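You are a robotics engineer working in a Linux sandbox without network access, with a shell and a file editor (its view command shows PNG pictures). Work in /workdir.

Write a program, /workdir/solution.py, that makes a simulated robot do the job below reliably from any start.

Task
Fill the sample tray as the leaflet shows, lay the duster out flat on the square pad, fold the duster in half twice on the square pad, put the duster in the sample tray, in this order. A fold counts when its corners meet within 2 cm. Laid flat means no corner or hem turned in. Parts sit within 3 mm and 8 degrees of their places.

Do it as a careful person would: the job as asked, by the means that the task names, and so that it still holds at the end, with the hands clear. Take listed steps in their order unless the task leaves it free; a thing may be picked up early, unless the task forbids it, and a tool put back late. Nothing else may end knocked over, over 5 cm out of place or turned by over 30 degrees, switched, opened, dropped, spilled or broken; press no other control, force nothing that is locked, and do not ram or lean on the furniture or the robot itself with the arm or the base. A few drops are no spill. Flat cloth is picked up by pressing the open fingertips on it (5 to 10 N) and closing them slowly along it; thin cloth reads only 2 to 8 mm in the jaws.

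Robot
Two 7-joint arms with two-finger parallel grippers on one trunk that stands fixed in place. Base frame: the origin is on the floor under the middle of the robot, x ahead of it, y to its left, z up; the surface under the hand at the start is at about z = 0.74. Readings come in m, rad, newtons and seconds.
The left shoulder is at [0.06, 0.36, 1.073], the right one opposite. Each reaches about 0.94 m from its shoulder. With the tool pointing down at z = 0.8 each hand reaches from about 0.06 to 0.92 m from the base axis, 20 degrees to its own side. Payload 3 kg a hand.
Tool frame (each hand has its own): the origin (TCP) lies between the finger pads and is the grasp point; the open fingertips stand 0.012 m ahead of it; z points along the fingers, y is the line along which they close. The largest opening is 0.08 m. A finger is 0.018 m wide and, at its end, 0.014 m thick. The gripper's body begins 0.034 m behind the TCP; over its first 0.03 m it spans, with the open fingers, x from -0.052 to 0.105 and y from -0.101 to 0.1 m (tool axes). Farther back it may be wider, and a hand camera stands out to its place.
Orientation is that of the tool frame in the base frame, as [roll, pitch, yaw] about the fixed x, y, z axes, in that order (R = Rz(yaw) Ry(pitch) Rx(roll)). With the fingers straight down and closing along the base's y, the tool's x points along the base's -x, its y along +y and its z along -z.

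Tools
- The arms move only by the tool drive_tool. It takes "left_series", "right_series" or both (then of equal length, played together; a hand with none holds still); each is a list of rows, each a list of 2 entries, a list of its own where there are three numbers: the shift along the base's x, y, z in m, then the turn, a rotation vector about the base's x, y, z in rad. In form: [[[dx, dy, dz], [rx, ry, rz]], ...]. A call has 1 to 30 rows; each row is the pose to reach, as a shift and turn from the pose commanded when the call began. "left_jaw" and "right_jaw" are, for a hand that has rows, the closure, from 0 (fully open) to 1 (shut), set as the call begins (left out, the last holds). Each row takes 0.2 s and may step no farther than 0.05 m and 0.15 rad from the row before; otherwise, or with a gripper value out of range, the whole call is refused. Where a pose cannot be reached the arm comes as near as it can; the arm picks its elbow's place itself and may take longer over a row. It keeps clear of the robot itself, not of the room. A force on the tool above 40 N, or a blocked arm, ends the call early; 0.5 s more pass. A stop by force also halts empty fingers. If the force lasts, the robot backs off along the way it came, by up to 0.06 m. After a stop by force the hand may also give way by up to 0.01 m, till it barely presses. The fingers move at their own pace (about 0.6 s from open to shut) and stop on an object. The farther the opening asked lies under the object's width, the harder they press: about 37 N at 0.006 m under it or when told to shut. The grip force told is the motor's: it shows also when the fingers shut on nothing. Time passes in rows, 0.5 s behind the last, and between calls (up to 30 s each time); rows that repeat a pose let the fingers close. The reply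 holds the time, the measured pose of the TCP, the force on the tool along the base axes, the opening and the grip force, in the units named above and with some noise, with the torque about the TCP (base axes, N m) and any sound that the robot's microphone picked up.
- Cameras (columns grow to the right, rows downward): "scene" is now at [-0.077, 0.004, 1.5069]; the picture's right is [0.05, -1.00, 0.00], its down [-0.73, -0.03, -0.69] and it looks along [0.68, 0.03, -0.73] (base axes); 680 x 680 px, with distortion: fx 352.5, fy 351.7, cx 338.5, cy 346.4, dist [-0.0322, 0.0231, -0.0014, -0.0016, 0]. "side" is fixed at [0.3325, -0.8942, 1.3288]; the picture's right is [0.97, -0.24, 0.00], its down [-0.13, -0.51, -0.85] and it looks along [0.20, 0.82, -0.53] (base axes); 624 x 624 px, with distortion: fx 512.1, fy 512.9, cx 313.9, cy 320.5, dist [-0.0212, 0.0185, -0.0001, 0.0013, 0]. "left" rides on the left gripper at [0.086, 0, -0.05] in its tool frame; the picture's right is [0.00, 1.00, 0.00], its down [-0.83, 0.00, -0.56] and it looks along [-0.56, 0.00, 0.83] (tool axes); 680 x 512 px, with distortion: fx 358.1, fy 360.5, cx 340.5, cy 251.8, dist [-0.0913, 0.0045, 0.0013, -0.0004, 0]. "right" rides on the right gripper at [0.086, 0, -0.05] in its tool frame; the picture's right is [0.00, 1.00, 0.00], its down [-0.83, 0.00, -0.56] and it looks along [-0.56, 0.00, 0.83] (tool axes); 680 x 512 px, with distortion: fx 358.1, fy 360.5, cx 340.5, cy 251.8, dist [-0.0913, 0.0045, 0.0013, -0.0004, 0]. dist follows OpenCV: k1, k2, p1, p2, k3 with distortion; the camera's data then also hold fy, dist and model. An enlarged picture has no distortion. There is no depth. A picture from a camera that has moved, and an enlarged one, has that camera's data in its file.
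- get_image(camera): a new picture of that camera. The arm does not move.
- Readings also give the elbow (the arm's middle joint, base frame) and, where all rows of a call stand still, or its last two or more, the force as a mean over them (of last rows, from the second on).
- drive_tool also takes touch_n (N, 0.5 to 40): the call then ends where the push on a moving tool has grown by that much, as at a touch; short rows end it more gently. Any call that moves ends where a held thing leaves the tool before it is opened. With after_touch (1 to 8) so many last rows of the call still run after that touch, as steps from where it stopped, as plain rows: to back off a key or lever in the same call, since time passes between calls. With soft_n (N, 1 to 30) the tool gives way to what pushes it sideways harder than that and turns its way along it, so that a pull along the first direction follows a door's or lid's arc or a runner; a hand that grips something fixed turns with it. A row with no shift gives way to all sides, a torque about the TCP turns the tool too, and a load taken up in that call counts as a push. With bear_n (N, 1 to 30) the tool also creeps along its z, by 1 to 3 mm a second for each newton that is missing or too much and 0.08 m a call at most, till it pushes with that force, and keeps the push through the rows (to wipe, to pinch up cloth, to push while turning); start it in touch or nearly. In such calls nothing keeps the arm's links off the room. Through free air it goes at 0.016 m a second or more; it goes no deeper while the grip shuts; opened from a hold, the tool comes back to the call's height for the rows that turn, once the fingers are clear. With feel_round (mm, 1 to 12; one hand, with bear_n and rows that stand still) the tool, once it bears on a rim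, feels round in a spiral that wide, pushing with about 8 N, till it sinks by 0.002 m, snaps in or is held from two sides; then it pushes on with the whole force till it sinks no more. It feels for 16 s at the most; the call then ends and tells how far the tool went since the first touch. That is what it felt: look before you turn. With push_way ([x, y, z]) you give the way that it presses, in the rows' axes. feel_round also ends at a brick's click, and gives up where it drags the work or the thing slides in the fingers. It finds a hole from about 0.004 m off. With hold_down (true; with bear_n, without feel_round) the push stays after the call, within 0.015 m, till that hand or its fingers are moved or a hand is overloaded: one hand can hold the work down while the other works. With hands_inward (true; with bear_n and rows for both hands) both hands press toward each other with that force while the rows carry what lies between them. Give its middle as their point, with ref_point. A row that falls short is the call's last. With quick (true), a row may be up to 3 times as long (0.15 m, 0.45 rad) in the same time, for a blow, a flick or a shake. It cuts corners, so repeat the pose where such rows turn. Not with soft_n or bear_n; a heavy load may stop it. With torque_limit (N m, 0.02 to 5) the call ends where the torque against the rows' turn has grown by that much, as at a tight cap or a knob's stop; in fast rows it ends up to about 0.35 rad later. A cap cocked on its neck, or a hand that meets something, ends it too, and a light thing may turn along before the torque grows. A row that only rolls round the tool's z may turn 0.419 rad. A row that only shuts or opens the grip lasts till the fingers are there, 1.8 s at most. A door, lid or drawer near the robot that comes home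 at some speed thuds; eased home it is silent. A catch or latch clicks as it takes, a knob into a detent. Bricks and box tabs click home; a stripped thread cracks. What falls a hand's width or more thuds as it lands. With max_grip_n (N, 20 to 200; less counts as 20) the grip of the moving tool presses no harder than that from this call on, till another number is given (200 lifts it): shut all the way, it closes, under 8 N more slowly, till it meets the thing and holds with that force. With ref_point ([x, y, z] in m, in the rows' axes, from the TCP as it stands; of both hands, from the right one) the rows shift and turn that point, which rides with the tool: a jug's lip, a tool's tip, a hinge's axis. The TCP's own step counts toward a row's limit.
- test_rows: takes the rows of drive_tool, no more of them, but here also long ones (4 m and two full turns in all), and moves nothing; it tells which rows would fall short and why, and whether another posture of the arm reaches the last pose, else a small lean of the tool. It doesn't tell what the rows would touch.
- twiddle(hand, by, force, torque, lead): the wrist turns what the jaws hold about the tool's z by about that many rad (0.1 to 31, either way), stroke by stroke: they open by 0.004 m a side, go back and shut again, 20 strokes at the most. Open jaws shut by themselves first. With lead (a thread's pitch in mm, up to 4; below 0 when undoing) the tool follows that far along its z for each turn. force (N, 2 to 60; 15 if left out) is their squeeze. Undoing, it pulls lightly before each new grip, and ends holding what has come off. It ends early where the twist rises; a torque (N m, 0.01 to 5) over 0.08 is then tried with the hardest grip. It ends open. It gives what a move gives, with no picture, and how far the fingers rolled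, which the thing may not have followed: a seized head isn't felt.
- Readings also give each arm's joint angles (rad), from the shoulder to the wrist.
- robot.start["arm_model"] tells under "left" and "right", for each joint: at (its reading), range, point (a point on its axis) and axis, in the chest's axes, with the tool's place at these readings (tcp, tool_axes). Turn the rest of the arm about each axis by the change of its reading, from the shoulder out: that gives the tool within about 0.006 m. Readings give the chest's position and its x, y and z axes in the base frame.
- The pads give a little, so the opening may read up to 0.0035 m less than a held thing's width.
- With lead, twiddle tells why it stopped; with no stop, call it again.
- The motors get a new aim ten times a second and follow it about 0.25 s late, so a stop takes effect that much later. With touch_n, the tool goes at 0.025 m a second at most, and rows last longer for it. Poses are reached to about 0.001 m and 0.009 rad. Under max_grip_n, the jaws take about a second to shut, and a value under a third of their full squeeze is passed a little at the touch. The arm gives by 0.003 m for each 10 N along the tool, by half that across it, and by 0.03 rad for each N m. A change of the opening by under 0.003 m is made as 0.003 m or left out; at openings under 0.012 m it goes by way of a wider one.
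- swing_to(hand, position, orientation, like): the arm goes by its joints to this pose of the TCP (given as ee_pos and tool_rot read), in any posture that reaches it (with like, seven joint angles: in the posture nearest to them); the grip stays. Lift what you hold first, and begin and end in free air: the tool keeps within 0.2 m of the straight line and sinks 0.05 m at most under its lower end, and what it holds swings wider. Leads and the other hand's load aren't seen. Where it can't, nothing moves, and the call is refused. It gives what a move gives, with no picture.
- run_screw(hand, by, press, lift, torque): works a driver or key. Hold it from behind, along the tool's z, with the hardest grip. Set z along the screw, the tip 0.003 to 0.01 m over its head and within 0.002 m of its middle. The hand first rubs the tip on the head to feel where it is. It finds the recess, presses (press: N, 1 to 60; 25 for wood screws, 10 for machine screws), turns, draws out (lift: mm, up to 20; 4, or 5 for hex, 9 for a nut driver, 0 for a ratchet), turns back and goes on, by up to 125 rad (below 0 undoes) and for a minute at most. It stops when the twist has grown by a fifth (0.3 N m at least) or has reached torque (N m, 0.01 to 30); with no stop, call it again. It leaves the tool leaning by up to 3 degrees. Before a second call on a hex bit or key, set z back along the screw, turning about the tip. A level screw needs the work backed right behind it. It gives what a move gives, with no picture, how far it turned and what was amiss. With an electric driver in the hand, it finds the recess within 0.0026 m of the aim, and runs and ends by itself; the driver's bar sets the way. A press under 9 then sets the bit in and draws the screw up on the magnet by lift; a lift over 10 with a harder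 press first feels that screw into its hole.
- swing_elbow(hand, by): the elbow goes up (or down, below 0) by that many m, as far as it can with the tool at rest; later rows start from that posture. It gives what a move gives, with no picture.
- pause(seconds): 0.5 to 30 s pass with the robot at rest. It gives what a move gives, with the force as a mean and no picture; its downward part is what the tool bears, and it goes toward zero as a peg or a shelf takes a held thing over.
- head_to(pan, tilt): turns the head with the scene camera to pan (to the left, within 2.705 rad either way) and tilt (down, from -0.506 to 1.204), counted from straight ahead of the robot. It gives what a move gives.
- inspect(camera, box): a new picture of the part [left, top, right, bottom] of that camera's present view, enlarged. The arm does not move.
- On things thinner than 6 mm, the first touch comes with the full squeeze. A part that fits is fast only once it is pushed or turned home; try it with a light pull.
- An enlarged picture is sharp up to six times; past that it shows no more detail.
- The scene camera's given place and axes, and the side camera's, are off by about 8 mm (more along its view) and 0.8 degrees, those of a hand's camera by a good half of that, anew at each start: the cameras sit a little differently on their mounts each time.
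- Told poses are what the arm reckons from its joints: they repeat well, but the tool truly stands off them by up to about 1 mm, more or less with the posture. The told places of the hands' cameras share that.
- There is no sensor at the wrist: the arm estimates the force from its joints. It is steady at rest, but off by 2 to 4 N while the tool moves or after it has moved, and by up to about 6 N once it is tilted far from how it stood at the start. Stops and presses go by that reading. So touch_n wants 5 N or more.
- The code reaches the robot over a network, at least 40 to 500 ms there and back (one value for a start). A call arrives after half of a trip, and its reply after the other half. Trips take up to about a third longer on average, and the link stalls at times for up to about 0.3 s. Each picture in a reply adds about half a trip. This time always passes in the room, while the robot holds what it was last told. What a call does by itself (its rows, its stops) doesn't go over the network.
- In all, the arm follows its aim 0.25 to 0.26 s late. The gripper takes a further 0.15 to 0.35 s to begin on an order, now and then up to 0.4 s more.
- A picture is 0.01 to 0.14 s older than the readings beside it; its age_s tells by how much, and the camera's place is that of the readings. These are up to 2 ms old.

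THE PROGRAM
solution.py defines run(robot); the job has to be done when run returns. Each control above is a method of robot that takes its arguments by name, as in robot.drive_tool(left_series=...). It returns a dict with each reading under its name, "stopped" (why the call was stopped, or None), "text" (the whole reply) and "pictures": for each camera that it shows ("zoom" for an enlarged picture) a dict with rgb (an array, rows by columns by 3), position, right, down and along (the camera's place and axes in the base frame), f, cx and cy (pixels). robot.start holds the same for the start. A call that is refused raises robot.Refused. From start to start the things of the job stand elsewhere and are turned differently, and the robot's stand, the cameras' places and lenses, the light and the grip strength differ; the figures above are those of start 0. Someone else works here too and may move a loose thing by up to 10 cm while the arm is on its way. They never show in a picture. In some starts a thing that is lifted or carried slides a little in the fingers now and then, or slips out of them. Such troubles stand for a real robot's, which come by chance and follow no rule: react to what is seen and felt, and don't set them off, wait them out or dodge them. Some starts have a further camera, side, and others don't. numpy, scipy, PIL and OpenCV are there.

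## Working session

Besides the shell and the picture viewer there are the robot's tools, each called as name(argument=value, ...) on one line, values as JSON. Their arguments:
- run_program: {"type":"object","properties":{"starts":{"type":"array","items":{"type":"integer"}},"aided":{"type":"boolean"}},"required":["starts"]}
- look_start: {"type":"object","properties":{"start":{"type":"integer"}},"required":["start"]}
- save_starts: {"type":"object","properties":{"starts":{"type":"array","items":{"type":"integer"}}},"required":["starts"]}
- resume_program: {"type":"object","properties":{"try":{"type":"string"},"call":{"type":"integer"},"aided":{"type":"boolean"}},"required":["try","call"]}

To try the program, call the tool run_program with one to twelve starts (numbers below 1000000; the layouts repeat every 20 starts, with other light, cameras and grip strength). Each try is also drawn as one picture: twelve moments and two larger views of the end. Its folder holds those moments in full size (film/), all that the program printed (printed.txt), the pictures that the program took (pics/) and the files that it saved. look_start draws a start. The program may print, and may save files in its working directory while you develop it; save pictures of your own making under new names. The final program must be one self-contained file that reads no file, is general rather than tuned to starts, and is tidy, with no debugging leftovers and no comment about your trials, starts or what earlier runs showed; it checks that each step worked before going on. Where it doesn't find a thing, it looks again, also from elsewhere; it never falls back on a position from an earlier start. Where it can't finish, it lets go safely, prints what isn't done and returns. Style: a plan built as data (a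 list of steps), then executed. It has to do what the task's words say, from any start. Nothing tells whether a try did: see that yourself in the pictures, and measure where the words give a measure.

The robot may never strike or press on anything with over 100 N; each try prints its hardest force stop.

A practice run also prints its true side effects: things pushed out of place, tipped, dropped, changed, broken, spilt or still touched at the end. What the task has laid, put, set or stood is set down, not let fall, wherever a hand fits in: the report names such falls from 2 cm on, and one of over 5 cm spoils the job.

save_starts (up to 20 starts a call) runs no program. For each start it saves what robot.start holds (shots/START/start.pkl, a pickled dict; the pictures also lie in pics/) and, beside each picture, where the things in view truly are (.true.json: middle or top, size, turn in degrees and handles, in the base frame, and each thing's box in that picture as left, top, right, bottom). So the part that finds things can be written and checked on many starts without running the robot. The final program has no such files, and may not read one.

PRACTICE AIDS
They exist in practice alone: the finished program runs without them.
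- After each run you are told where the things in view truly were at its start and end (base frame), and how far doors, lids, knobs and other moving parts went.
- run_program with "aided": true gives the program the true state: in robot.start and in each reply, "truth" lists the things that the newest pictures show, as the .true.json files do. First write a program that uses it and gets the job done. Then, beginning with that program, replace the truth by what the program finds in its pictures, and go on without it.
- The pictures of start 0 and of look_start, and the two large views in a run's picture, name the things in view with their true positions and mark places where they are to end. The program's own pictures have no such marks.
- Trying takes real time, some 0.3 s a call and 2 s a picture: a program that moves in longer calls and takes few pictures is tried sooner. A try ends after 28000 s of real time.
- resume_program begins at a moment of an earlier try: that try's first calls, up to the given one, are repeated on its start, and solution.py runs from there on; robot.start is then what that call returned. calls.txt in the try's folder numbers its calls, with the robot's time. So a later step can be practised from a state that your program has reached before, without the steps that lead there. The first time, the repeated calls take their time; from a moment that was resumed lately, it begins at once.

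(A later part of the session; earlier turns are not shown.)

```bash
cd /workdir; ls -R runs/002_start0; cat runs/002_start0/calls.txt; cut -c1-900 runs/002_start0/printed.txt
```

```text
runs/002_start0:
calls.txt
film
film.png
pics
printed.txt
solution.py

runs/002_start0/film:
00_0s.png
01_0s.png
02_0s.png
03_6s.png
04_6s.png
05_6s.png
06_6s.png
07_6s.png
08_6s.png
09_7s.png
10_7s.png
11_7s.png

runs/002_start0/pics:
000_left.json
000_left.png
000_right.json
000_right.png
000_scene.json
000_scene.png
000_side.json
000_side.png
001_zoom.json
001_zoom.png
002_zoom.json
002_zoom.png
003_zoom.json
003_zoom.png
004_zoom.json
004_zoom.png
005_zoom.json
005_zoom.png
006_zoom.json
006_zoom.png
007_zoom.json
007_zoom.png
008_zoom.json
008_zoom.png
009_zoom.json
009_zoom.png
011_right.json
011_right.png
014_right.json
014_right.png
1 0.1 s inspect
2 0.2 s inspect
3 0.3 s inspect
4 0.3 s inspect
5 0.5 s inspect
6 0.6 s inspect
7 0.7 s inspect
8 0.7 s inspect
9 0.8 s inspect
10 3.4 s drive_tool
11 3.5 s get_image
12 6.1 s drive_tool
13 6.1 s get_image
14 7.2 s pause
15 7.3 s test_rows
dict_keys(['stopped', 'text', 'clock', 'left_ee_pos', 'left_tool_rot', 'left_wrist_force', 'left_wrist_torque', 'left_opening', 'left_finger_force', 'left_joint angles', 'left_elbow', 'right_ee_pos', 'right_tool_rot', 'right_wrist_force', 'right_wrist_torque', 'right_opening', 'right_finger_force', 'right_joint angles', 'right_elbow', 'chest position', 'chest axes', 'head pan, tilt', 'truth', 'pictures', 'arm_model'])
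[{'name': 'gold sample reflector', 'centre': [0.425, -0.36, 0.754], 'size': [0.038, 0.038, 0.029], 'yaw': -36.0, 'tilt': 0, 'foot_top_z': [0.74, 0.769]}, {'name': 'white sample reflector', 'centre': [0.524, -0.363, 0.754], 'size': [0.038, 0.038, 0.029], 'yaw': -171.0, 'tilt': 0, 'foot_top_z': [0.74, 0.769]}, {'name': 'silver sample reflector', 'centre': [0.629, -0.297, 0.754], 'size': [0.038, 0.038, 0.029], 'yaw': -92.0, 'tilt': 0, 'foot_top_z': [0.74, 0.769]}, {'name': 'brown sample reflector', 'centre': [0.779, -0.44, 0.754], 'size': [0.038, 0.038, 0.029], 'yaw': -75.0, 'tilt': 0, 'foot_top_z': [0.74, 0.769]}, {'name': 'black sample reflector', 'centre': [0.79, -0.361, 0.754], 'size': [0.038, 0.038, 0.029], 'yaw': -107.0, 'tilt': 0, 'foot_top_z': [0.74, 0.769]}, {'name': 'blue sample lens', 'centre': [0.816, -0.209, 0.751], 'size': [0.027, 0.027, 0.021], 'yaw': 6.0, 'tilt': 0, 'foot_to
4.49 times; it has an f, cx and cy of its own
{'position': array([-0.077 ,  0.0041,  1.5069]), 'right': array([ 0.0467, -0.9989,  0.    ]), 'down': array([-0.7274, -0.034 , -0.6854]), 'along': array([ 0.6846,  0.032 , -0.7282]), 'f': 1583.2, 'cx': 60.4, 'cy': 810.3, 'age_s': 0.071, 'rgb': (680, 680, 3)}
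clock: 3.4
left_ee_pos: [0.6192, 0.2702, 1.0676]
left_tool_rot: [3.141, 0.0, -3.139]
left_wrist_force: [-0.2, 0.4, 1.2]
left_wrist_torque: [-0.04, -0.03, 0.03]
left_opening: 0.08
left_finger_force: 0.1
left_joint angles: [0.105, 0.059, 0.056, 2.005, -0.003, 1.077, 0.162]
left_elbow: [0.1599, 0.3449, 1.3837]
right_ee_pos: [0.4513, -0.3464, 0.8722]
right_tool_rot: [-3.142, 0.0, 3.141]
right_wrist_force: [0.9, 0.6, 0.8]
right_wrist_torque: [-0.1, -0.06, 0.09]
right_opening: 0.08
right_finger_force: 0.0
right_joint angles: [0.024, -0.049, 0.01, 2.756, 0.002, 0.433, 0.033]
right_elbow: [0.127, -0.3582, 1.3929]
right joints allow a turn about the tool's z of: [1.92, -3.665]
chest position: [-0.0001, 0.0001, 1.0729]
chest axes: [[1.0, 0.0, 0.0], [0.0, 1.0, 0.0], [0.0, 0.0, 1.0]]
head pan, tilt: [0.047, 0.815]
dict_keys(['stopped', 'text', 'clock', 'left_ee_pos', 'left_tool_rot', 'left_wrist_force', 'left_wrist_torque', 'left_opening', 'left_finger_force', 'left_joint angles', 'left_elbow', 'right_ee_pos', 'right_tool_rot', 'right_wrist_force', 'right_wrist_torque', 'right_opening', 'right_finger_force', 'right_joint angles', 'right_elbow', "right joints allow a turn about the tool's z of", 'chest position', 'chest axes', 'head pan, tilt', 'truth', 'pictures']) dict_keys([])
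taken
dict_keys(['stopped', 'text', 'taken', 'truth', 'pictures']) dict_keys(['right'])
clock: 7.2
left_ee_pos: [0.6192, 0.2704, 1.0676]
left_tool_rot: [3.141, 0.0, -3.139]
left_wrist_force: [-0.2, -1.2, 1.0]
left_mean force: [-0.31, -1.18, 1.04]
left_wrist_torque: [0.23, -0.1, -0.01]
left_opening: 0.08
left_finger_force: 0.1
left_joint angles: [0.105, 0.059, 0.056, 2.005, -0.003, 1.077, 0.162]
left_elbow: [0.1599, 0.3449, 1.3837]
right_ee_pos: [0.5013, -0.1061, 0.8714]
right_tool_rot: [-3.142, 0.0, 3.141]
right_wrist_force: [-0.2, -0.2, 1.3]
right_mean force: [-0.18, -0.22, 1.3]
right_wrist_torque: [-0.01, -0.37, 0.01]
right_opening: 0.08
right_finger_force: 0.1
right_joint angles: [0.302, 0.229, 0.213, 2.368, -0.091, 0.552, 0.586]
right_elbow: [0.1979, -0.299, 1.3631]
chest position: [-0.0001, 0.0001, 1.0729]
chest axes: [[1.0, 0.0, 0.0], [0.0, 1.0, 0.0], [0.0, 0.0, 1.0]]
head pan, tilt: [0.047, 0.815]
dict_keys(['stopped', 'text', 'clock', 'left_ee_pos', 'left_tool_rot', 'left_wrist_force', 'left_mean force', 'left_wrist_torque', 'left_opening', 'left_finger_force', 'left_joint angles', 'left_elbow', 'right_ee_pos', 'right_tool_rot', 'right_wrist_force', 'right_mean force', 'right_wrist_torque', 'right_opening', 'right_finger_force', 'right_joint angles', 'right_elbow', 'chest position', 'chest axes', 'head pan, tilt', 'truth', 'pictures']) dict_keys([])
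{'stopped': None, 'text': 'right hand would fall short: row 1 (row 1: the arm is stretched; short by 0.175 m and 0.0 rad; no clear posture reaches the last pose from here)', 'right hand would fall short': 'row 1 (row 1: the arm is stretched; short by 0.175 m and 0.0 rad; no clear posture reaches the last pose from here)', 'truth': [{'name': 'gold sample reflector', 'centre': [0.425, -0.36, 0.754], 'size': [0.038, 0.038, 0.029], 'yaw': -36.0, 'tilt': 0, 'foot_top_z': [0.74, 0.769]}, {'name': 'white sample reflector', 'centre': [0.524, -0.363, 0.754], 'size': [0.038, 0.038, 0.029], 'yaw': -171.0, 'tilt': 0, 'foot_top_z': [0.74, 0.769]}, {'name': 'silver sample reflector', 'centre': [0.629, -0.297, 0.754], 'size': [0.038, 0.038, 0.029], 'yaw': -92.0, 'tilt': 0, 'foot_top_z': [0.74, 0.769]}, {'name': 'brown sample reflector', 'centre': [0.779, -0.44, 0.754], 'size': [0.038, 0.038, 0.029], 'y
```

View /workdir/runs/002_start0/pics/001_zoom.png

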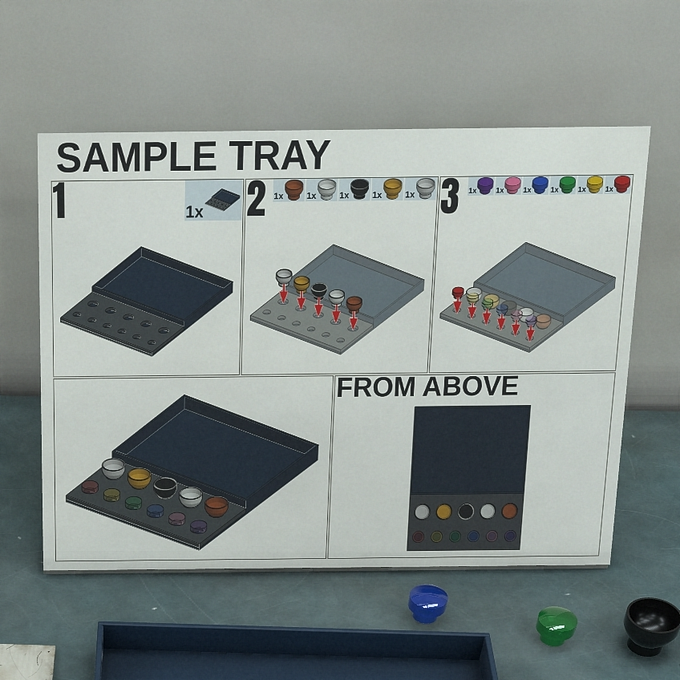

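```bash
cd /workdir; cat > dev/mont.py <<'E'
import sys,cv2,numpy as np
# mont.py out cols width files...
out,cols,w=sys.argv[1],int(sys.argv[2]),int(sys.argv[3])
ims=[]
for f in sys.argv[4:]:
    im=cv2.imread(f)
    im=cv2.resize(im,(w,int(im.shape[0]*w/im.shape[1])),interpolation=cv2.INTER_AREA if w<im.shape[1] else cv2.INTER_CUBIC)
    cv2.putText(im,f.split('/')[-1][:-4],(3,14),0,0.5,(0,0,0),3);cv2.putText(im,f.split('/')[-1][:-4],(3,14),0,0.5,(0,255,255),1)
    ims.append(im)
h=max(i.shape[0] for i in ims)
ims=[cv2.copyMakeBorder(i,0,h-i.shape[0],0,0,0) for i in ims]
while len(ims)%cols: ims.append(ims[0]*0)
cv2.imwrite(out,np.vstack([np.hstack(ims[i:i+cols]) for i in range(0,len(ims),cols)]))
E
cd runs/002_start0/pics; python3 /workdir/dev/mont.py /workdir/view/a.png 2 620 002_zoom.png 003_zoom.png 004_zoom.png 005_zoom.png;  python3 /workdir/dev/mont.py /workdir/view/b.png 2 620 006_zoom.png 007_zoom.png 008_zoom.png 009_zoom.png; python3 /workdir/dev/mont.py /workdir/view/c.png 2 680 011_right.png 014_right.png
```

```text
(no output)
```

View /workdir/view/a.png

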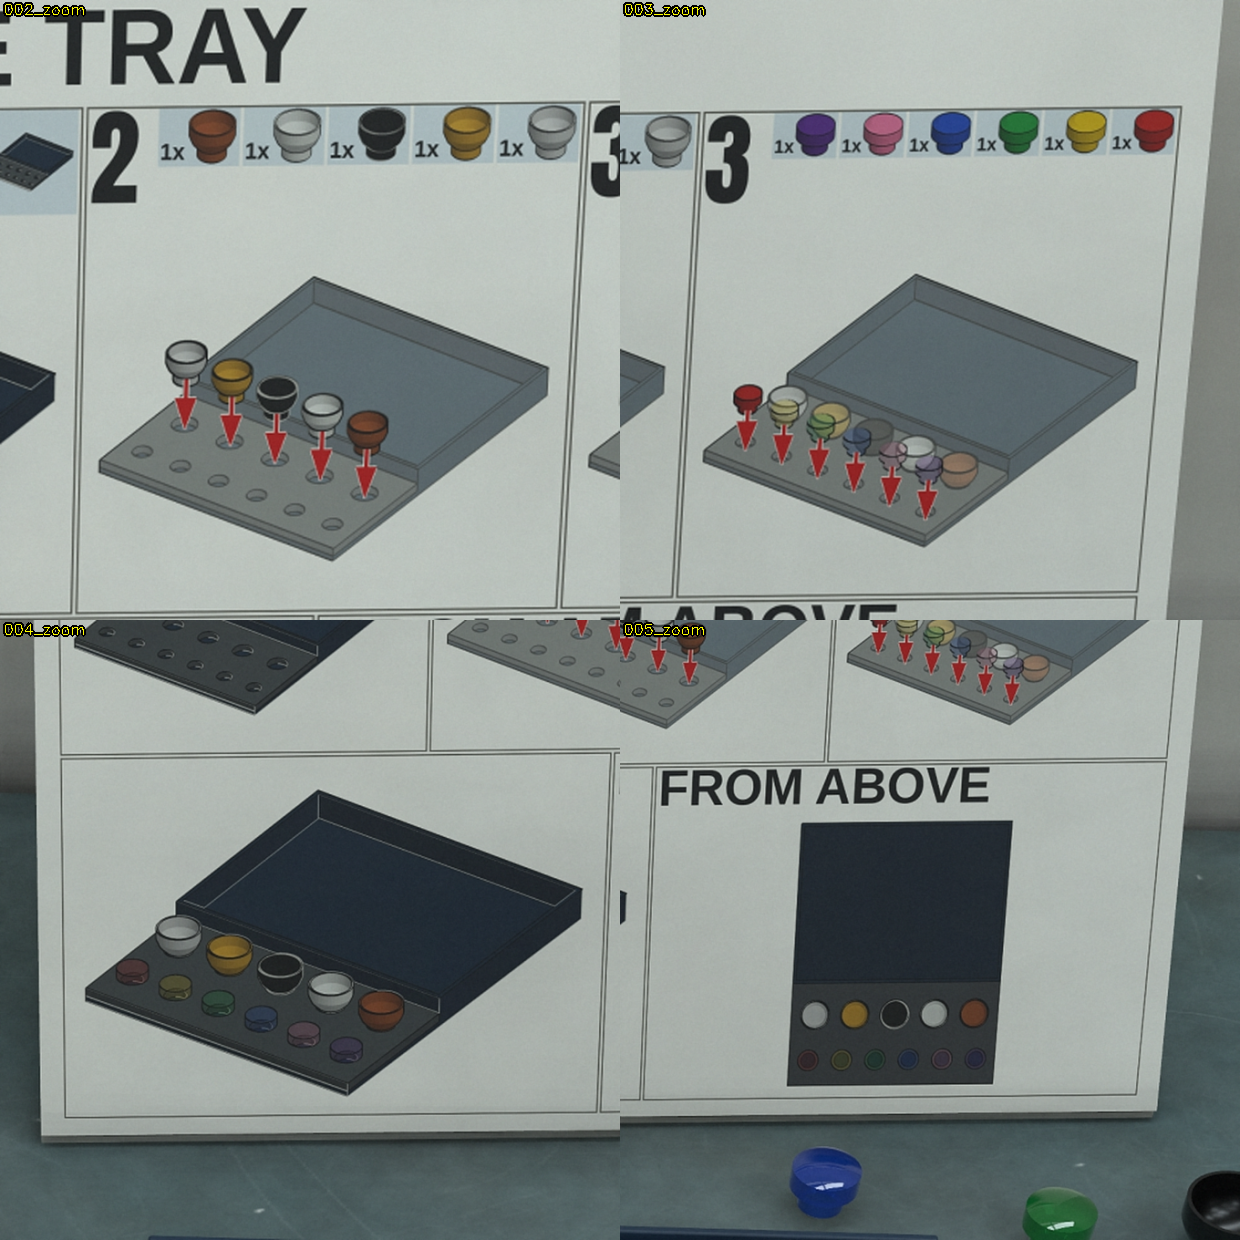

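View /workdir/view/b.png

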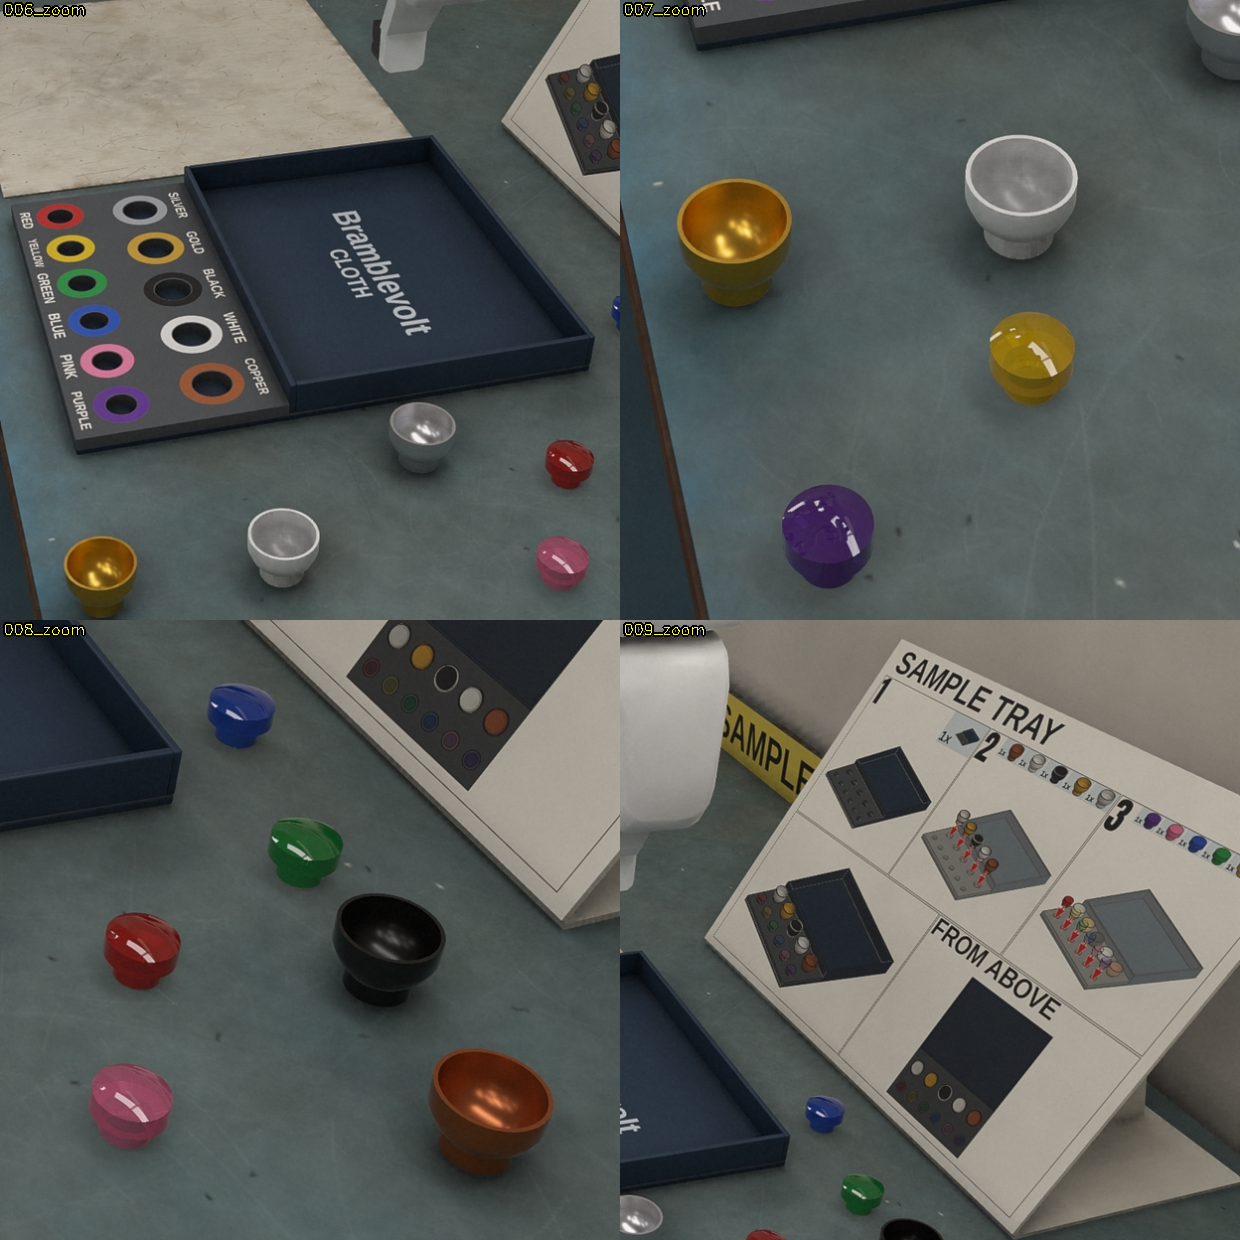

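View /workdir/view/c.png

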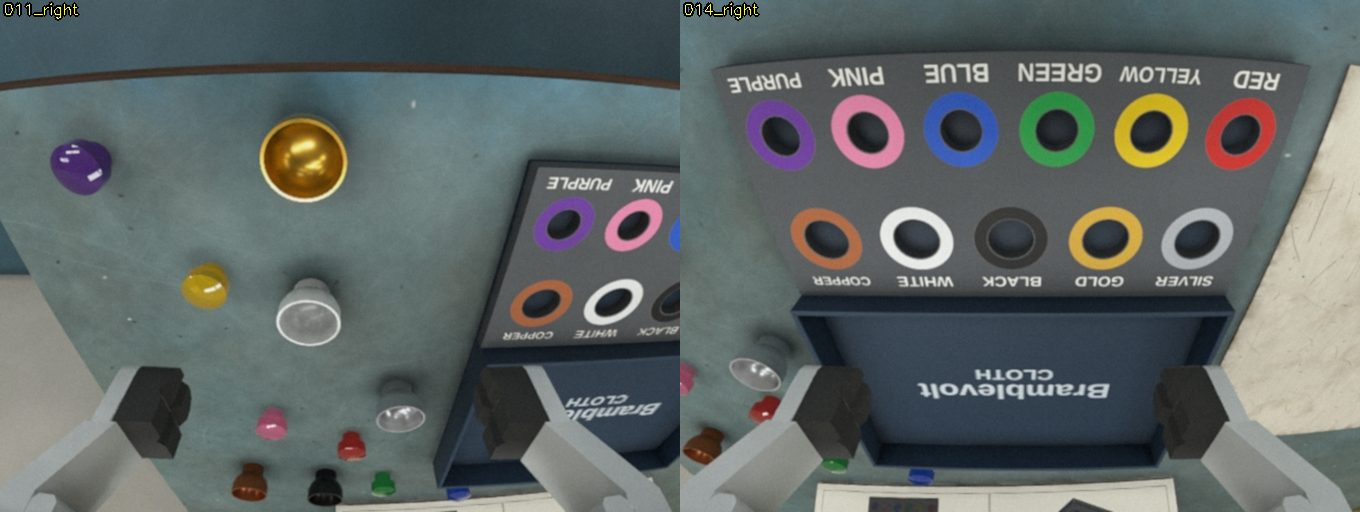

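```bash
cd /workdir; cat > dev/lib0.py <<'E'
import numpy as np, cv2, pickle, time
from scipy.spatial.transform import Rotation as Rot, Slerp
TZ=0.74
def down(yaw=0.0,pitch=0.0,roll=0.0):
    """fingers down; yaw about base z; pitch about the (yawed) y axis"""
    return Rot.from_euler('z',yaw)*Rot.from_euler('y',pitch)*Rot.from_euler('x',roll)*Rot.from_matrix(np.diag([-1.,1,-1]))
CAM=np.array([0.086,0,-0.05]); TILT=np.arctan2(0.563,0.8265)
class Bot:
    def __init__(s,robot):
        s.r=robot; s.st=dict(robot.start); s.log=[]; s.n=0
    def up(s,r):
        s.st.update({k:v for k,v in r.items() if k!='pictures'}); return r
    def pos(s,h): return np.array(s.st[h+'_ee_pos'])
    def rot(s,h): return Rot.from_euler('xyz',s.st[h+'_tool_rot'])
    def force(s,h): return np.array(s.st[h+'_wrist_force'])
    def opening(s,h): return s.st[h+'_opening']
    def truth(s,name,key=None):
        for t in s.st.get('truth',[]):
            if t['name']==name and (key is None or key in t): return t
    def path(s,paths,step=0.04,turn=0.13,jaw=None,hold=0,**kw):
        """paths: hand -> list of (pos, rot|None)"""
        cur={h:(s.pos(h),s.rot(h)) for h in paths}; rows={h:[] for h in paths}
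        last=dict(cur)
        for i in range(len(next(iter(paths.values())))):
            nxt={h:(np.array(p[i][0],float),p[i][1] if p[i][1] is not None else last[h][1]) for h,p in paths.items()}
            n=max(1,*[int(np.ceil(max(np.linalg.norm(nxt[h][0]-last[h][0])/step,(nxt[h][1]*last[h][1].inv()).magnitude()/turn)-1e-6)) for h in paths])
            for h in paths:
                rv=(nxt[h][1]*last[h][1].inv()).as_rotvec()
                for k in range(1,n+1):
                    rows[h].append((last[h][0]+(nxt[h][0]-last[h][0])*k/n,Rot.from_rotvec(rv*k/n)*last[h][1]))
            last=nxt
        for h in paths: rows[h]+=[rows[h][-1]]*hold
        N=len(next(iter(rows.values())))
        for a in range(0,N,30):
            args=dict(kw)
            for h in paths:
                p0,r0=cur[h] if a==0 else rows[h][a-1]
                args[h+'_series']=[[(p-p0).tolist(),(r*r0.inv()).as_rotvec().tolist()] for p,r in rows[h][a:a+30]]
                if jaw is not None and a==0:
                    j=jaw.get(h) if isinstance(jaw,dict) else jaw
                    if j is not None: args[h+'_jaw']=float(np.clip(1-j/0.08,0,1))
            r=s.up(s.r.drive_tool(**args))
            if r['stopped']:
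                print('  stopped:',r['stopped']); break
        return r
    def move(s,h,p,r=None,**kw): return s.path({h:[(p,r)]},**kw)
    def still(s,hs,n=1,jaw=None,**kw):
        args=dict(kw)
        for h in hs:
            args[h+'_series']=[[[0,0,0],[0,0,0]]]*n
            if jaw is not None: args[h+'_jaw']=float(np.clip(1-jaw/0.08,0,1))
        return s.up(s.r.drive_tool(**args))
    def pic(s,cam):
        r=s.up(s.r.get_image(camera=cam)); return r['pictures'][cam]
    def zoom(s,cam,box):
        r=s.up(s.r.inspect(camera=cam,box=[int(v) for v in box])); return r['pictures']['zoom']
    def info(s,h,tag=''):
        print(tag,h,'t',s.st['clock'],s.st[h+'_ee_pos'],'F',s.st[h+'_wrist_force'],'open',s.st[h+'_opening'],s.st[h+'_finger_force'])
    def cloth(s,tag=''):
        t=s.truth('duster'); print(tag,'cloth',t and {k:t[k] for k in('centre','own_corners','lies_open','top_z') if k in t}); return t
def project(pic,P):
    P=np.asarray(P,float)-pic['position']
    x=P@pic['right']/(P@pic['along']); y=P@pic['down']/(P@pic['along'])
    if 'dist' in pic:
        k1,k2,p1,p2,k3=pic['dist']; r2=x*x+y*y; g=1+k1*r2+k2*r2*r2+k3*r2**3
        x,y=x*g+2*p1*x*y+p2*(r2+2*x*x),y*g+p1*(r2+2*y*y)+2*p2*x*y
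    return np.stack([pic['f']*x+pic['cx'],pic.get('fy',pic['f'])*y+pic['cy']],-1)
def look_pose(target,height,yaw=0.0,lean=0.0):
    """tool pose with the camera looking at target; lean 0 = straight down, TILT = fingers down"""
    R=down(yaw,TILT-lean)
    along=R.apply([-np.sin(TILT),0,np.cos(TILT)])
    cam=np.array(target)-along*height
    return cam-R.apply(CAM),R
E
cat > dev/mk.sh <<'E'
#!/bin/bash
cat "$@" > /workdir/solution.py
E
chmod +x dev/mk.sh
cat > dev/e1.py <<'E'
def run(robot):
    b=Bot(robot)
    t=b.cloth(); c=np.array(t['centre']); pad=np.array(b.truth('square pad')['top'])
    p,R=look_pose(c,0.3)
    print(p,R.as_matrix())
    b.move('left',p,R); b.info('left')
    pic=b.pic('left'); print(pic['along'],pic['position'])
    b.zoom('left',[170,120,510,376])
    for q in t['own_corners']:
        u=project(pic,q); b.zoom('left',[u[0]-57,u[1]-43,u[0]+57,u[1]+43])
    # pinch corner 3 and lift
    q=np.array(t['own_corners'][2]); d=c-q; d[2]=0; d/=np.linalg.norm(d)
    g=q+0.025*d
    b.move('left',[g[0],g[1],0.80],down(0),jaw=0.04)
    b.pic('left')
    r=b.move('left',[g[0],g[1],0.745],touch_n=6); b.info('left'); print(r['text'])
    r=b.still(['left'],3,bear_n=7); b.info('left')
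    r=b.still(['left'],8,jaw=0,bear_n=7); b.info('left'); print(r['text'])
    b.pic('left')
    b.move('left',[g[0],g[1],0.85],step=0.03); b.info('left'); b.cloth()
    b.pic('left')
    b.move('left',[g[0],g[1],1.15],step=0.03); b.info('left'); b.cloth()
    b.move('left',[pad[0],pad[1],1.15],step=0.03); b.info('left'); b.cloth()
    pic=b.pic('scene'); b.cloth()
    u=project(pic,[pad[0],pad[1],0.97]); b.zoom('scene',[u[0]-100,u[1]-100,u[0]+100,u[1]+100])
E
dev/mk.sh dev/lib0.py dev/e1.py
```

```text
(no output)
```

run_program(starts=[1], aided=true)

```text
start 1: the program ran to its end; ended at 29 s after 19 calls; force stops 0; side effects: st cloth is still touched; picture: runs/003_start1/film.png
truly, at the start (base frame, m): gold sample reflector middle [0.341, -0.322, 0.754], turned -174.0 degrees; white sample reflector middle [0.451, -0.336, 0.754], turned 88.0 degrees; silver sample reflector middle [0.64, -0.442, 0.754], turned 44.0 degrees; brown sample reflector middle [0.504, -0.482, 0.754], turned 103.0 degrees; black sample reflector middle [0.69, -0.352, 0.754], turned 105.0 degrees; blue sample lens middle [0.579, -0.445, 0.751], turned -49.0 degrees; pink sample lens middle [0.525, -0.355, 0.751], turned 136.0 degrees; red sample lens middle [0.4, -0.471, 0.751], turned 146.0 degrees; purple sample lens middle [0.599, -0.296, 0.751], turned -114.0 degrees; yellow sample lens middle [0.534, -0.3, 0.751], turned -91.0 degrees; green sample lens middle [0.709, -0.179, 0.751], turned -37.0 degrees; duster middle [0.49, 0.509, 0.754], its own corners [[0.47, 0.59, 0.741], [0.414, 0.528, 0.741], [0.545, 0.42, 0.743], [0.608, 0.482, 0.741]], 36% lying open; square pad top [0.5, 0.225, 0.742], turned -90.0 degrees; sample tray top [0.567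, -0.11, 0.745], turned -90.0 degrees; sample tray middle [0.5, -0.11, 0.754], turned -90.0 degrees; sample tray leaflet middle [0.85, -0.162, 0.873], turned -90.0 degrees
truly, at the end (base frame, m): gold sample reflector middle [0.341, -0.322, 0.754], turned -174.0 degrees; white sample reflector middle [0.451, -0.336, 0.754], turned 88.0 degrees; silver sample reflector middle [0.64, -0.442, 0.754], turned 44.0 degrees; brown sample reflector middle [0.504, -0.482, 0.754], turned 103.0 degrees; black sample reflector middle [0.69, -0.352, 0.754], turned 105.0 degrees; blue sample lens middle [0.579, -0.445, 0.751], turned -49.0 degrees; pink sample lens middle [0.525, -0.355, 0.751], turned 136.0 degrees; red sample lens middle [0.4, -0.471, 0.751], turned 146.0 degrees; purple sample lens middle [0.599, -0.296, 0.751], turned -114.0 degrees; yellow sample lens middle [0.534, -0.3, 0.751], turned -91.0 degrees; green sample lens middle [0.709, -0.179, 0.751], turned -37.0 degrees; duster middle [0.509, 0.233, 1.03], its own corners [[0.5, 0.275, 0.884], [0.535, 0.242, 0.906], [0.542, 0.193, 1.08], [0.543, 0.181, 1.072]], 11% lying open; square pad top [0.5, 0.225, 0.742], turned -90.0 degrees; sample tray top [0.567, -0.11, 0.745], turned -90.0 degrees; sample tray middle [0.5, -0.11, 0.754], turned -90.0 degrees; sample tray leaflet middle [0.85, -0.162, 0.873], turned -90.0 degrees
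ning: 0.08
right_finger_force: 0.1
right_joint angles: [0.173, 0.003, 0.089, 2.278, 0.0, 0.86, 0.262]
right_elbow: [0.141, -0.3378, 1.389]
left joints allow a turn about the tool's z of: [4.189, -2.967]
chest position: [-0.0001, 0.0001, 1.0731]
chest axes: [[1.0, 0.0, 0.0001], [0.0, 1.0, 0.0], [-0.0001, 0.0, 1.0]]
head pan, tilt: [0.106, 0.939]
stopped in row 2 (left hand): the force on the tool changed by as much as was asked; the commanded pose now lies on the row's line, as far along as the tool got
 left t 12.1 [0.5323, 0.4408, 0.7558] F [0.2, 0.1, 5.6] open 0.04 0.1
 left t 19.3 [0.5323, 0.4412, 0.7559] F [0.7, 1.8, 7.4] open 0.0032 11.3
clock: 19.3
left_ee_pos: [0.5323, 0.4412, 0.7559]
left_tool_rot: [3.14, 0.004, -3.142]
left_wrist_force: [0.7, 1.8, 7.4]
left_mean force: [0.61, 1.96, 7.37]
left_wrist_torque: [-0.08, 0.27, -0.08]
left_opening: 0.0032
left_finger_force: 11.3
left_joint angles: [-0.122, 0.478, -0.037, 2.421, 0.065, 0.239, -0.218]
left_elbow: [0.2769, 0.3903, 1.3151]
right_ee_pos: [0.5587, -0.2267, 0.9939]
right_tool_rot: [-3.141, 0.0, 3.141]
right_wrist_force: [-1.0, 1.6, 0.3]
right_mean force: [-1.02, 1.5, 0.27]
right_wrist_torque: [-0.11, -0.06, -0.08]
right_opening: 0.08
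right_finger_force: 0.1
right_joint angles: [0.173, 0.003, 0.089, 2.278, 0.0, 0.86, 0.262]
right_elbow: [0.141, -0.3378, 1.389]
left joints allow a turn about the tool's z of: [4.189, -2.967]
chest position: [-0.0001, -0.0, 1.0731]
chest axes: [[1.0, 0.0, 0.0001], [0.0, 1.0, 0.0001], [-0.0001, -0.0001, 1.0]]
head pan, tilt: [0.106, 0.939]
 left t 21.5 [0.531, 0.4408, 0.8472] F [-1.2, 0.3, -0.1] open 0.0029 9.8
 cloth {'centre': [0.507, 0.484, 0.774], 'own_corners': [[0.464, 0.59, 0.741], [0.42, 0.519, 0.741], [0.566, 0.422, 0.782], [0.605, 0.412, 0.779]], 'lies_open': 0.31, 'top_z': 0.859}
 left t 25.0 [0.5329, 0.441, 1.151] F [-0.4, 1.6, 0.4] open 0.0029 9.6
 cloth {'centre': [0.542, 0.443, 1.031], 'own_corners': [[0.53, 0.476, 0.884], [0.569, 0.444, 0.907], [0.576, 0.409, 1.082], [0.577, 0.396, 1.073]], 'lies_open': 0.1, 'top_z': 1.163}
 left t 27.4 [0.4997, 0.2253, 1.1495] F [0.7, 2.1, -1.0] open 0.0029 9.4
 cloth {'centre': [0.508, 0.216, 1.03], 'own_corners': [[0.496, 0.226, 0.881], [0.535, 0.195, 0.908], [0.542, 0.192, 1.08], [0.544, 0.18, 1.073]], 'lies_open': 0.1, 'top_z': 1.162}
 cloth {'centre': [0.511, 0.236, 1.03], 'own_corners': [[0.505, 0.286, 0.886], [0.54, 0.254, 0.907], [0.542, 0.192, 1.08], [0.543, 0.18, 1.072]], 'lies_open': 0.12, 'top_z': 1.162}
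```

```bash
cd /workdir; d=$(ls -d runs/* | tail -1); echo $d; cat $d/printed.txt | cut -c1-300; ls $d/pics | grep png
```

```text
runs/003_start1
 cloth {'centre': [0.49, 0.509, 0.754], 'own_corners': [[0.47, 0.59, 0.741], [0.414, 0.528, 0.741], [0.545, 0.42, 0.743], [0.608, 0.482, 0.741]], 'lies_open': 0.36, 'top_z': 0.793}
[0.53292747 0.509      0.9642602 ] [[-0.82647056  0.         -0.56297994]
 [ 0.          1.          0.        ]
 [ 0.56297994  0.         -0.82647056]]
 left t 2.1 [0.5327, 0.5093, 0.9646] F [0.0, -0.5, 0.8] open 0.08 0.0
[-1.9e-03 -3.0e-04 -1.0e+00] [0.4903 0.5087 1.0538]
  stopped: stopped in row 2 (left hand): the force on the tool changed by as much as was asked; the commanded pose now lies on the row's line, as far along as the tool got
 left t 10.6 [0.532, 0.4407, 0.7563] F [0.6, 0.3, 2.5] open 0.04 0.0
clock: 10.6
left_ee_pos: [0.532, 0.4407, 0.7563]
left_tool_rot: [3.138, -0.004, 3.138]
left_wrist_force: [0.6, 0.3, 2.5]
left_wrist_torque: [0.04, 0.08, 0.0]
left_opening: 0.04
left_finger_force: 0.0
left_joint angles: [-0.115, 0.476, -0.042, 2.419, 0.059, 0.25, -0.215]
left_elbow: [0.2771, 0.3881, 1.3159]
right_ee_pos: [0.5587, -0.2267, 0.9939]
right_tool_rot: [-3.141, 0.0, 3.141]
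right_wrist_force: [-1.3, 1.5, 0.3]
right_wrist_torque: [-0.18, -0.08, -0.07]
right_opening: 0.08
right_finger_force: 0.1
right_joint angles: [0.173, 0.003, 0.089, 2.278, 0.0, 0.86, 0.262]
right_elbow: [0.141, -0.3378, 1.389]
left joints allow a turn about the tool's z of: [4.189, -2.967]
chest position: [-0.0001, 0.0001, 1.0731]
chest axes: [[1.0, 0.0, 0.0001], [0.0, 1.0, 0.0], [-0.0001, 0.0, 1.0]]
head pan, tilt: [0.106, 0.939]
stopped in row 2 (left hand): the force on the tool changed by as much as was asked; the commanded pose now lies on the row's line, as far along as the tool got
 left t 12.1 [0.5323, 0.4408, 0.7558] F [0.2, 0.1, 5.6] open 0.04 0.1
 left t 19.3 [0.5323, 0.4412, 0.7559] F [0.7, 1.8, 7.4] open 0.0032 11.3
clock: 19.3
left_ee_pos: [0.5323, 0.4412, 0.7559]
left_tool_rot: [3.14, 0.004, -3.142]
left_wrist_force: [0.7, 1.8, 7.4]
left_mean force: [0.61, 1.96, 7.37]
left_wrist_torque: [-0.08, 0.27, -0.08]
left_opening: 0.0032
left_finger_force: 11.3
left_joint angles: [-0.122, 0.478, -0.037, 2.421, 0.065, 0.239, -0.218]
left_elbow: [0.2769, 0.3903, 1.3151]
right_ee_pos: [0.5587, -0.2267, 0.9939]
right_tool_rot: [-3.141, 0.0, 3.141]
right_wrist_force: [-1.0, 1.6, 0.3]
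right_mean force: [-1.02, 1.5, 0.27]
right_wrist_torque: [-0.11, -0.06, -0.08]
right_opening: 0.08
right_finger_force: 0.1
right_joint angles: [0.173, 0.003, 0.089, 2.278, 0.0, 0.86, 0.262]
right_elbow: [0.141, -0.3378, 1.389]
left joints allow a turn about the tool's z of: [4.189, -2.967]
chest position: [-0.0001, -0.0, 1.0731]
chest axes: [[1.0, 0.0, 0.0001], [0.0, 1.0, 0.0001], [-0.0001, -0.0001, 1.0]]
head pan, tilt: [0.106, 0.939]
 left t 21.5 [0.531, 0.4408, 0.8472] F [-1.2, 0.3, -0.1] open 0.0029 9.8
 cloth {'centre': [0.507, 0.484, 0.774], 'own_corners': [[0.464, 0.59, 0.741], [0.42, 0.519, 0.741], [0.566, 0.422, 0.782], [0.605, 0.412, 0.779]], 'lies_open': 0.31, 'top_z': 0.859}
 left t 25.0 [0.5329, 0.441, 1.151] F [-0.4, 1.6, 0.4] open 0.0029 9.6
 cloth {'centre': [0.542, 0.443, 1.031], 'own_corners': [[0.53, 0.476, 0.884], [0.569, 0.444, 0.907], [0.576, 0.409, 1.082], [0.577, 0.396, 1.073]], 'lies_open': 0.1, 'top_z': 1.163}
 left t 27.4 [0.4997, 0.2253, 1.1495] F [0.7, 2.1, -1.0] open 0.0029 9.4
 cloth {'centre': [0.508, 0.216, 1.03], 'own_corners': [[0.496, 0.226, 0.881], [0.535, 0.195, 0.908], [0.542, 0.192, 1.08], [0.544, 0.18, 1.073]], 'lies_open': 0.1, 'top_z': 1.162}
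 cloth {'centre': [0.511, 0.236, 1.03], 'own_corners': [[0.505, 0.286, 0.886], [0.54, 0.254, 0.907], [0.542, 0.192, 1.08], [0.543, 0.18, 1.072]], 'lies_open': 0.12, 'top_z': 1.162}
000_left.png
000_right.png
000_scene.png
000_side.png
002_left.png
003_zoom.png
004_zoom.png
005_zoom.png
006_zoom.png
007_zoom.png
010_left.png
016_left.png
018_left.png
022_scene.png
023_zoom.png
```

```bash
cd /workdir/runs/003_start1/pics; python3 /workdir/dev/mont.py /workdir/view/a.png 2 680 002_left.png 003_zoom.png 004_zoom.png 005_zoom.png 006_zoom.png 007_zoom.png;  python3 /workdir/dev/mont.py /workdir/view/b.png 2 560 010_left.png 016_left.png 018_left.png 023_zoom.png
```

```text
(no output)
```

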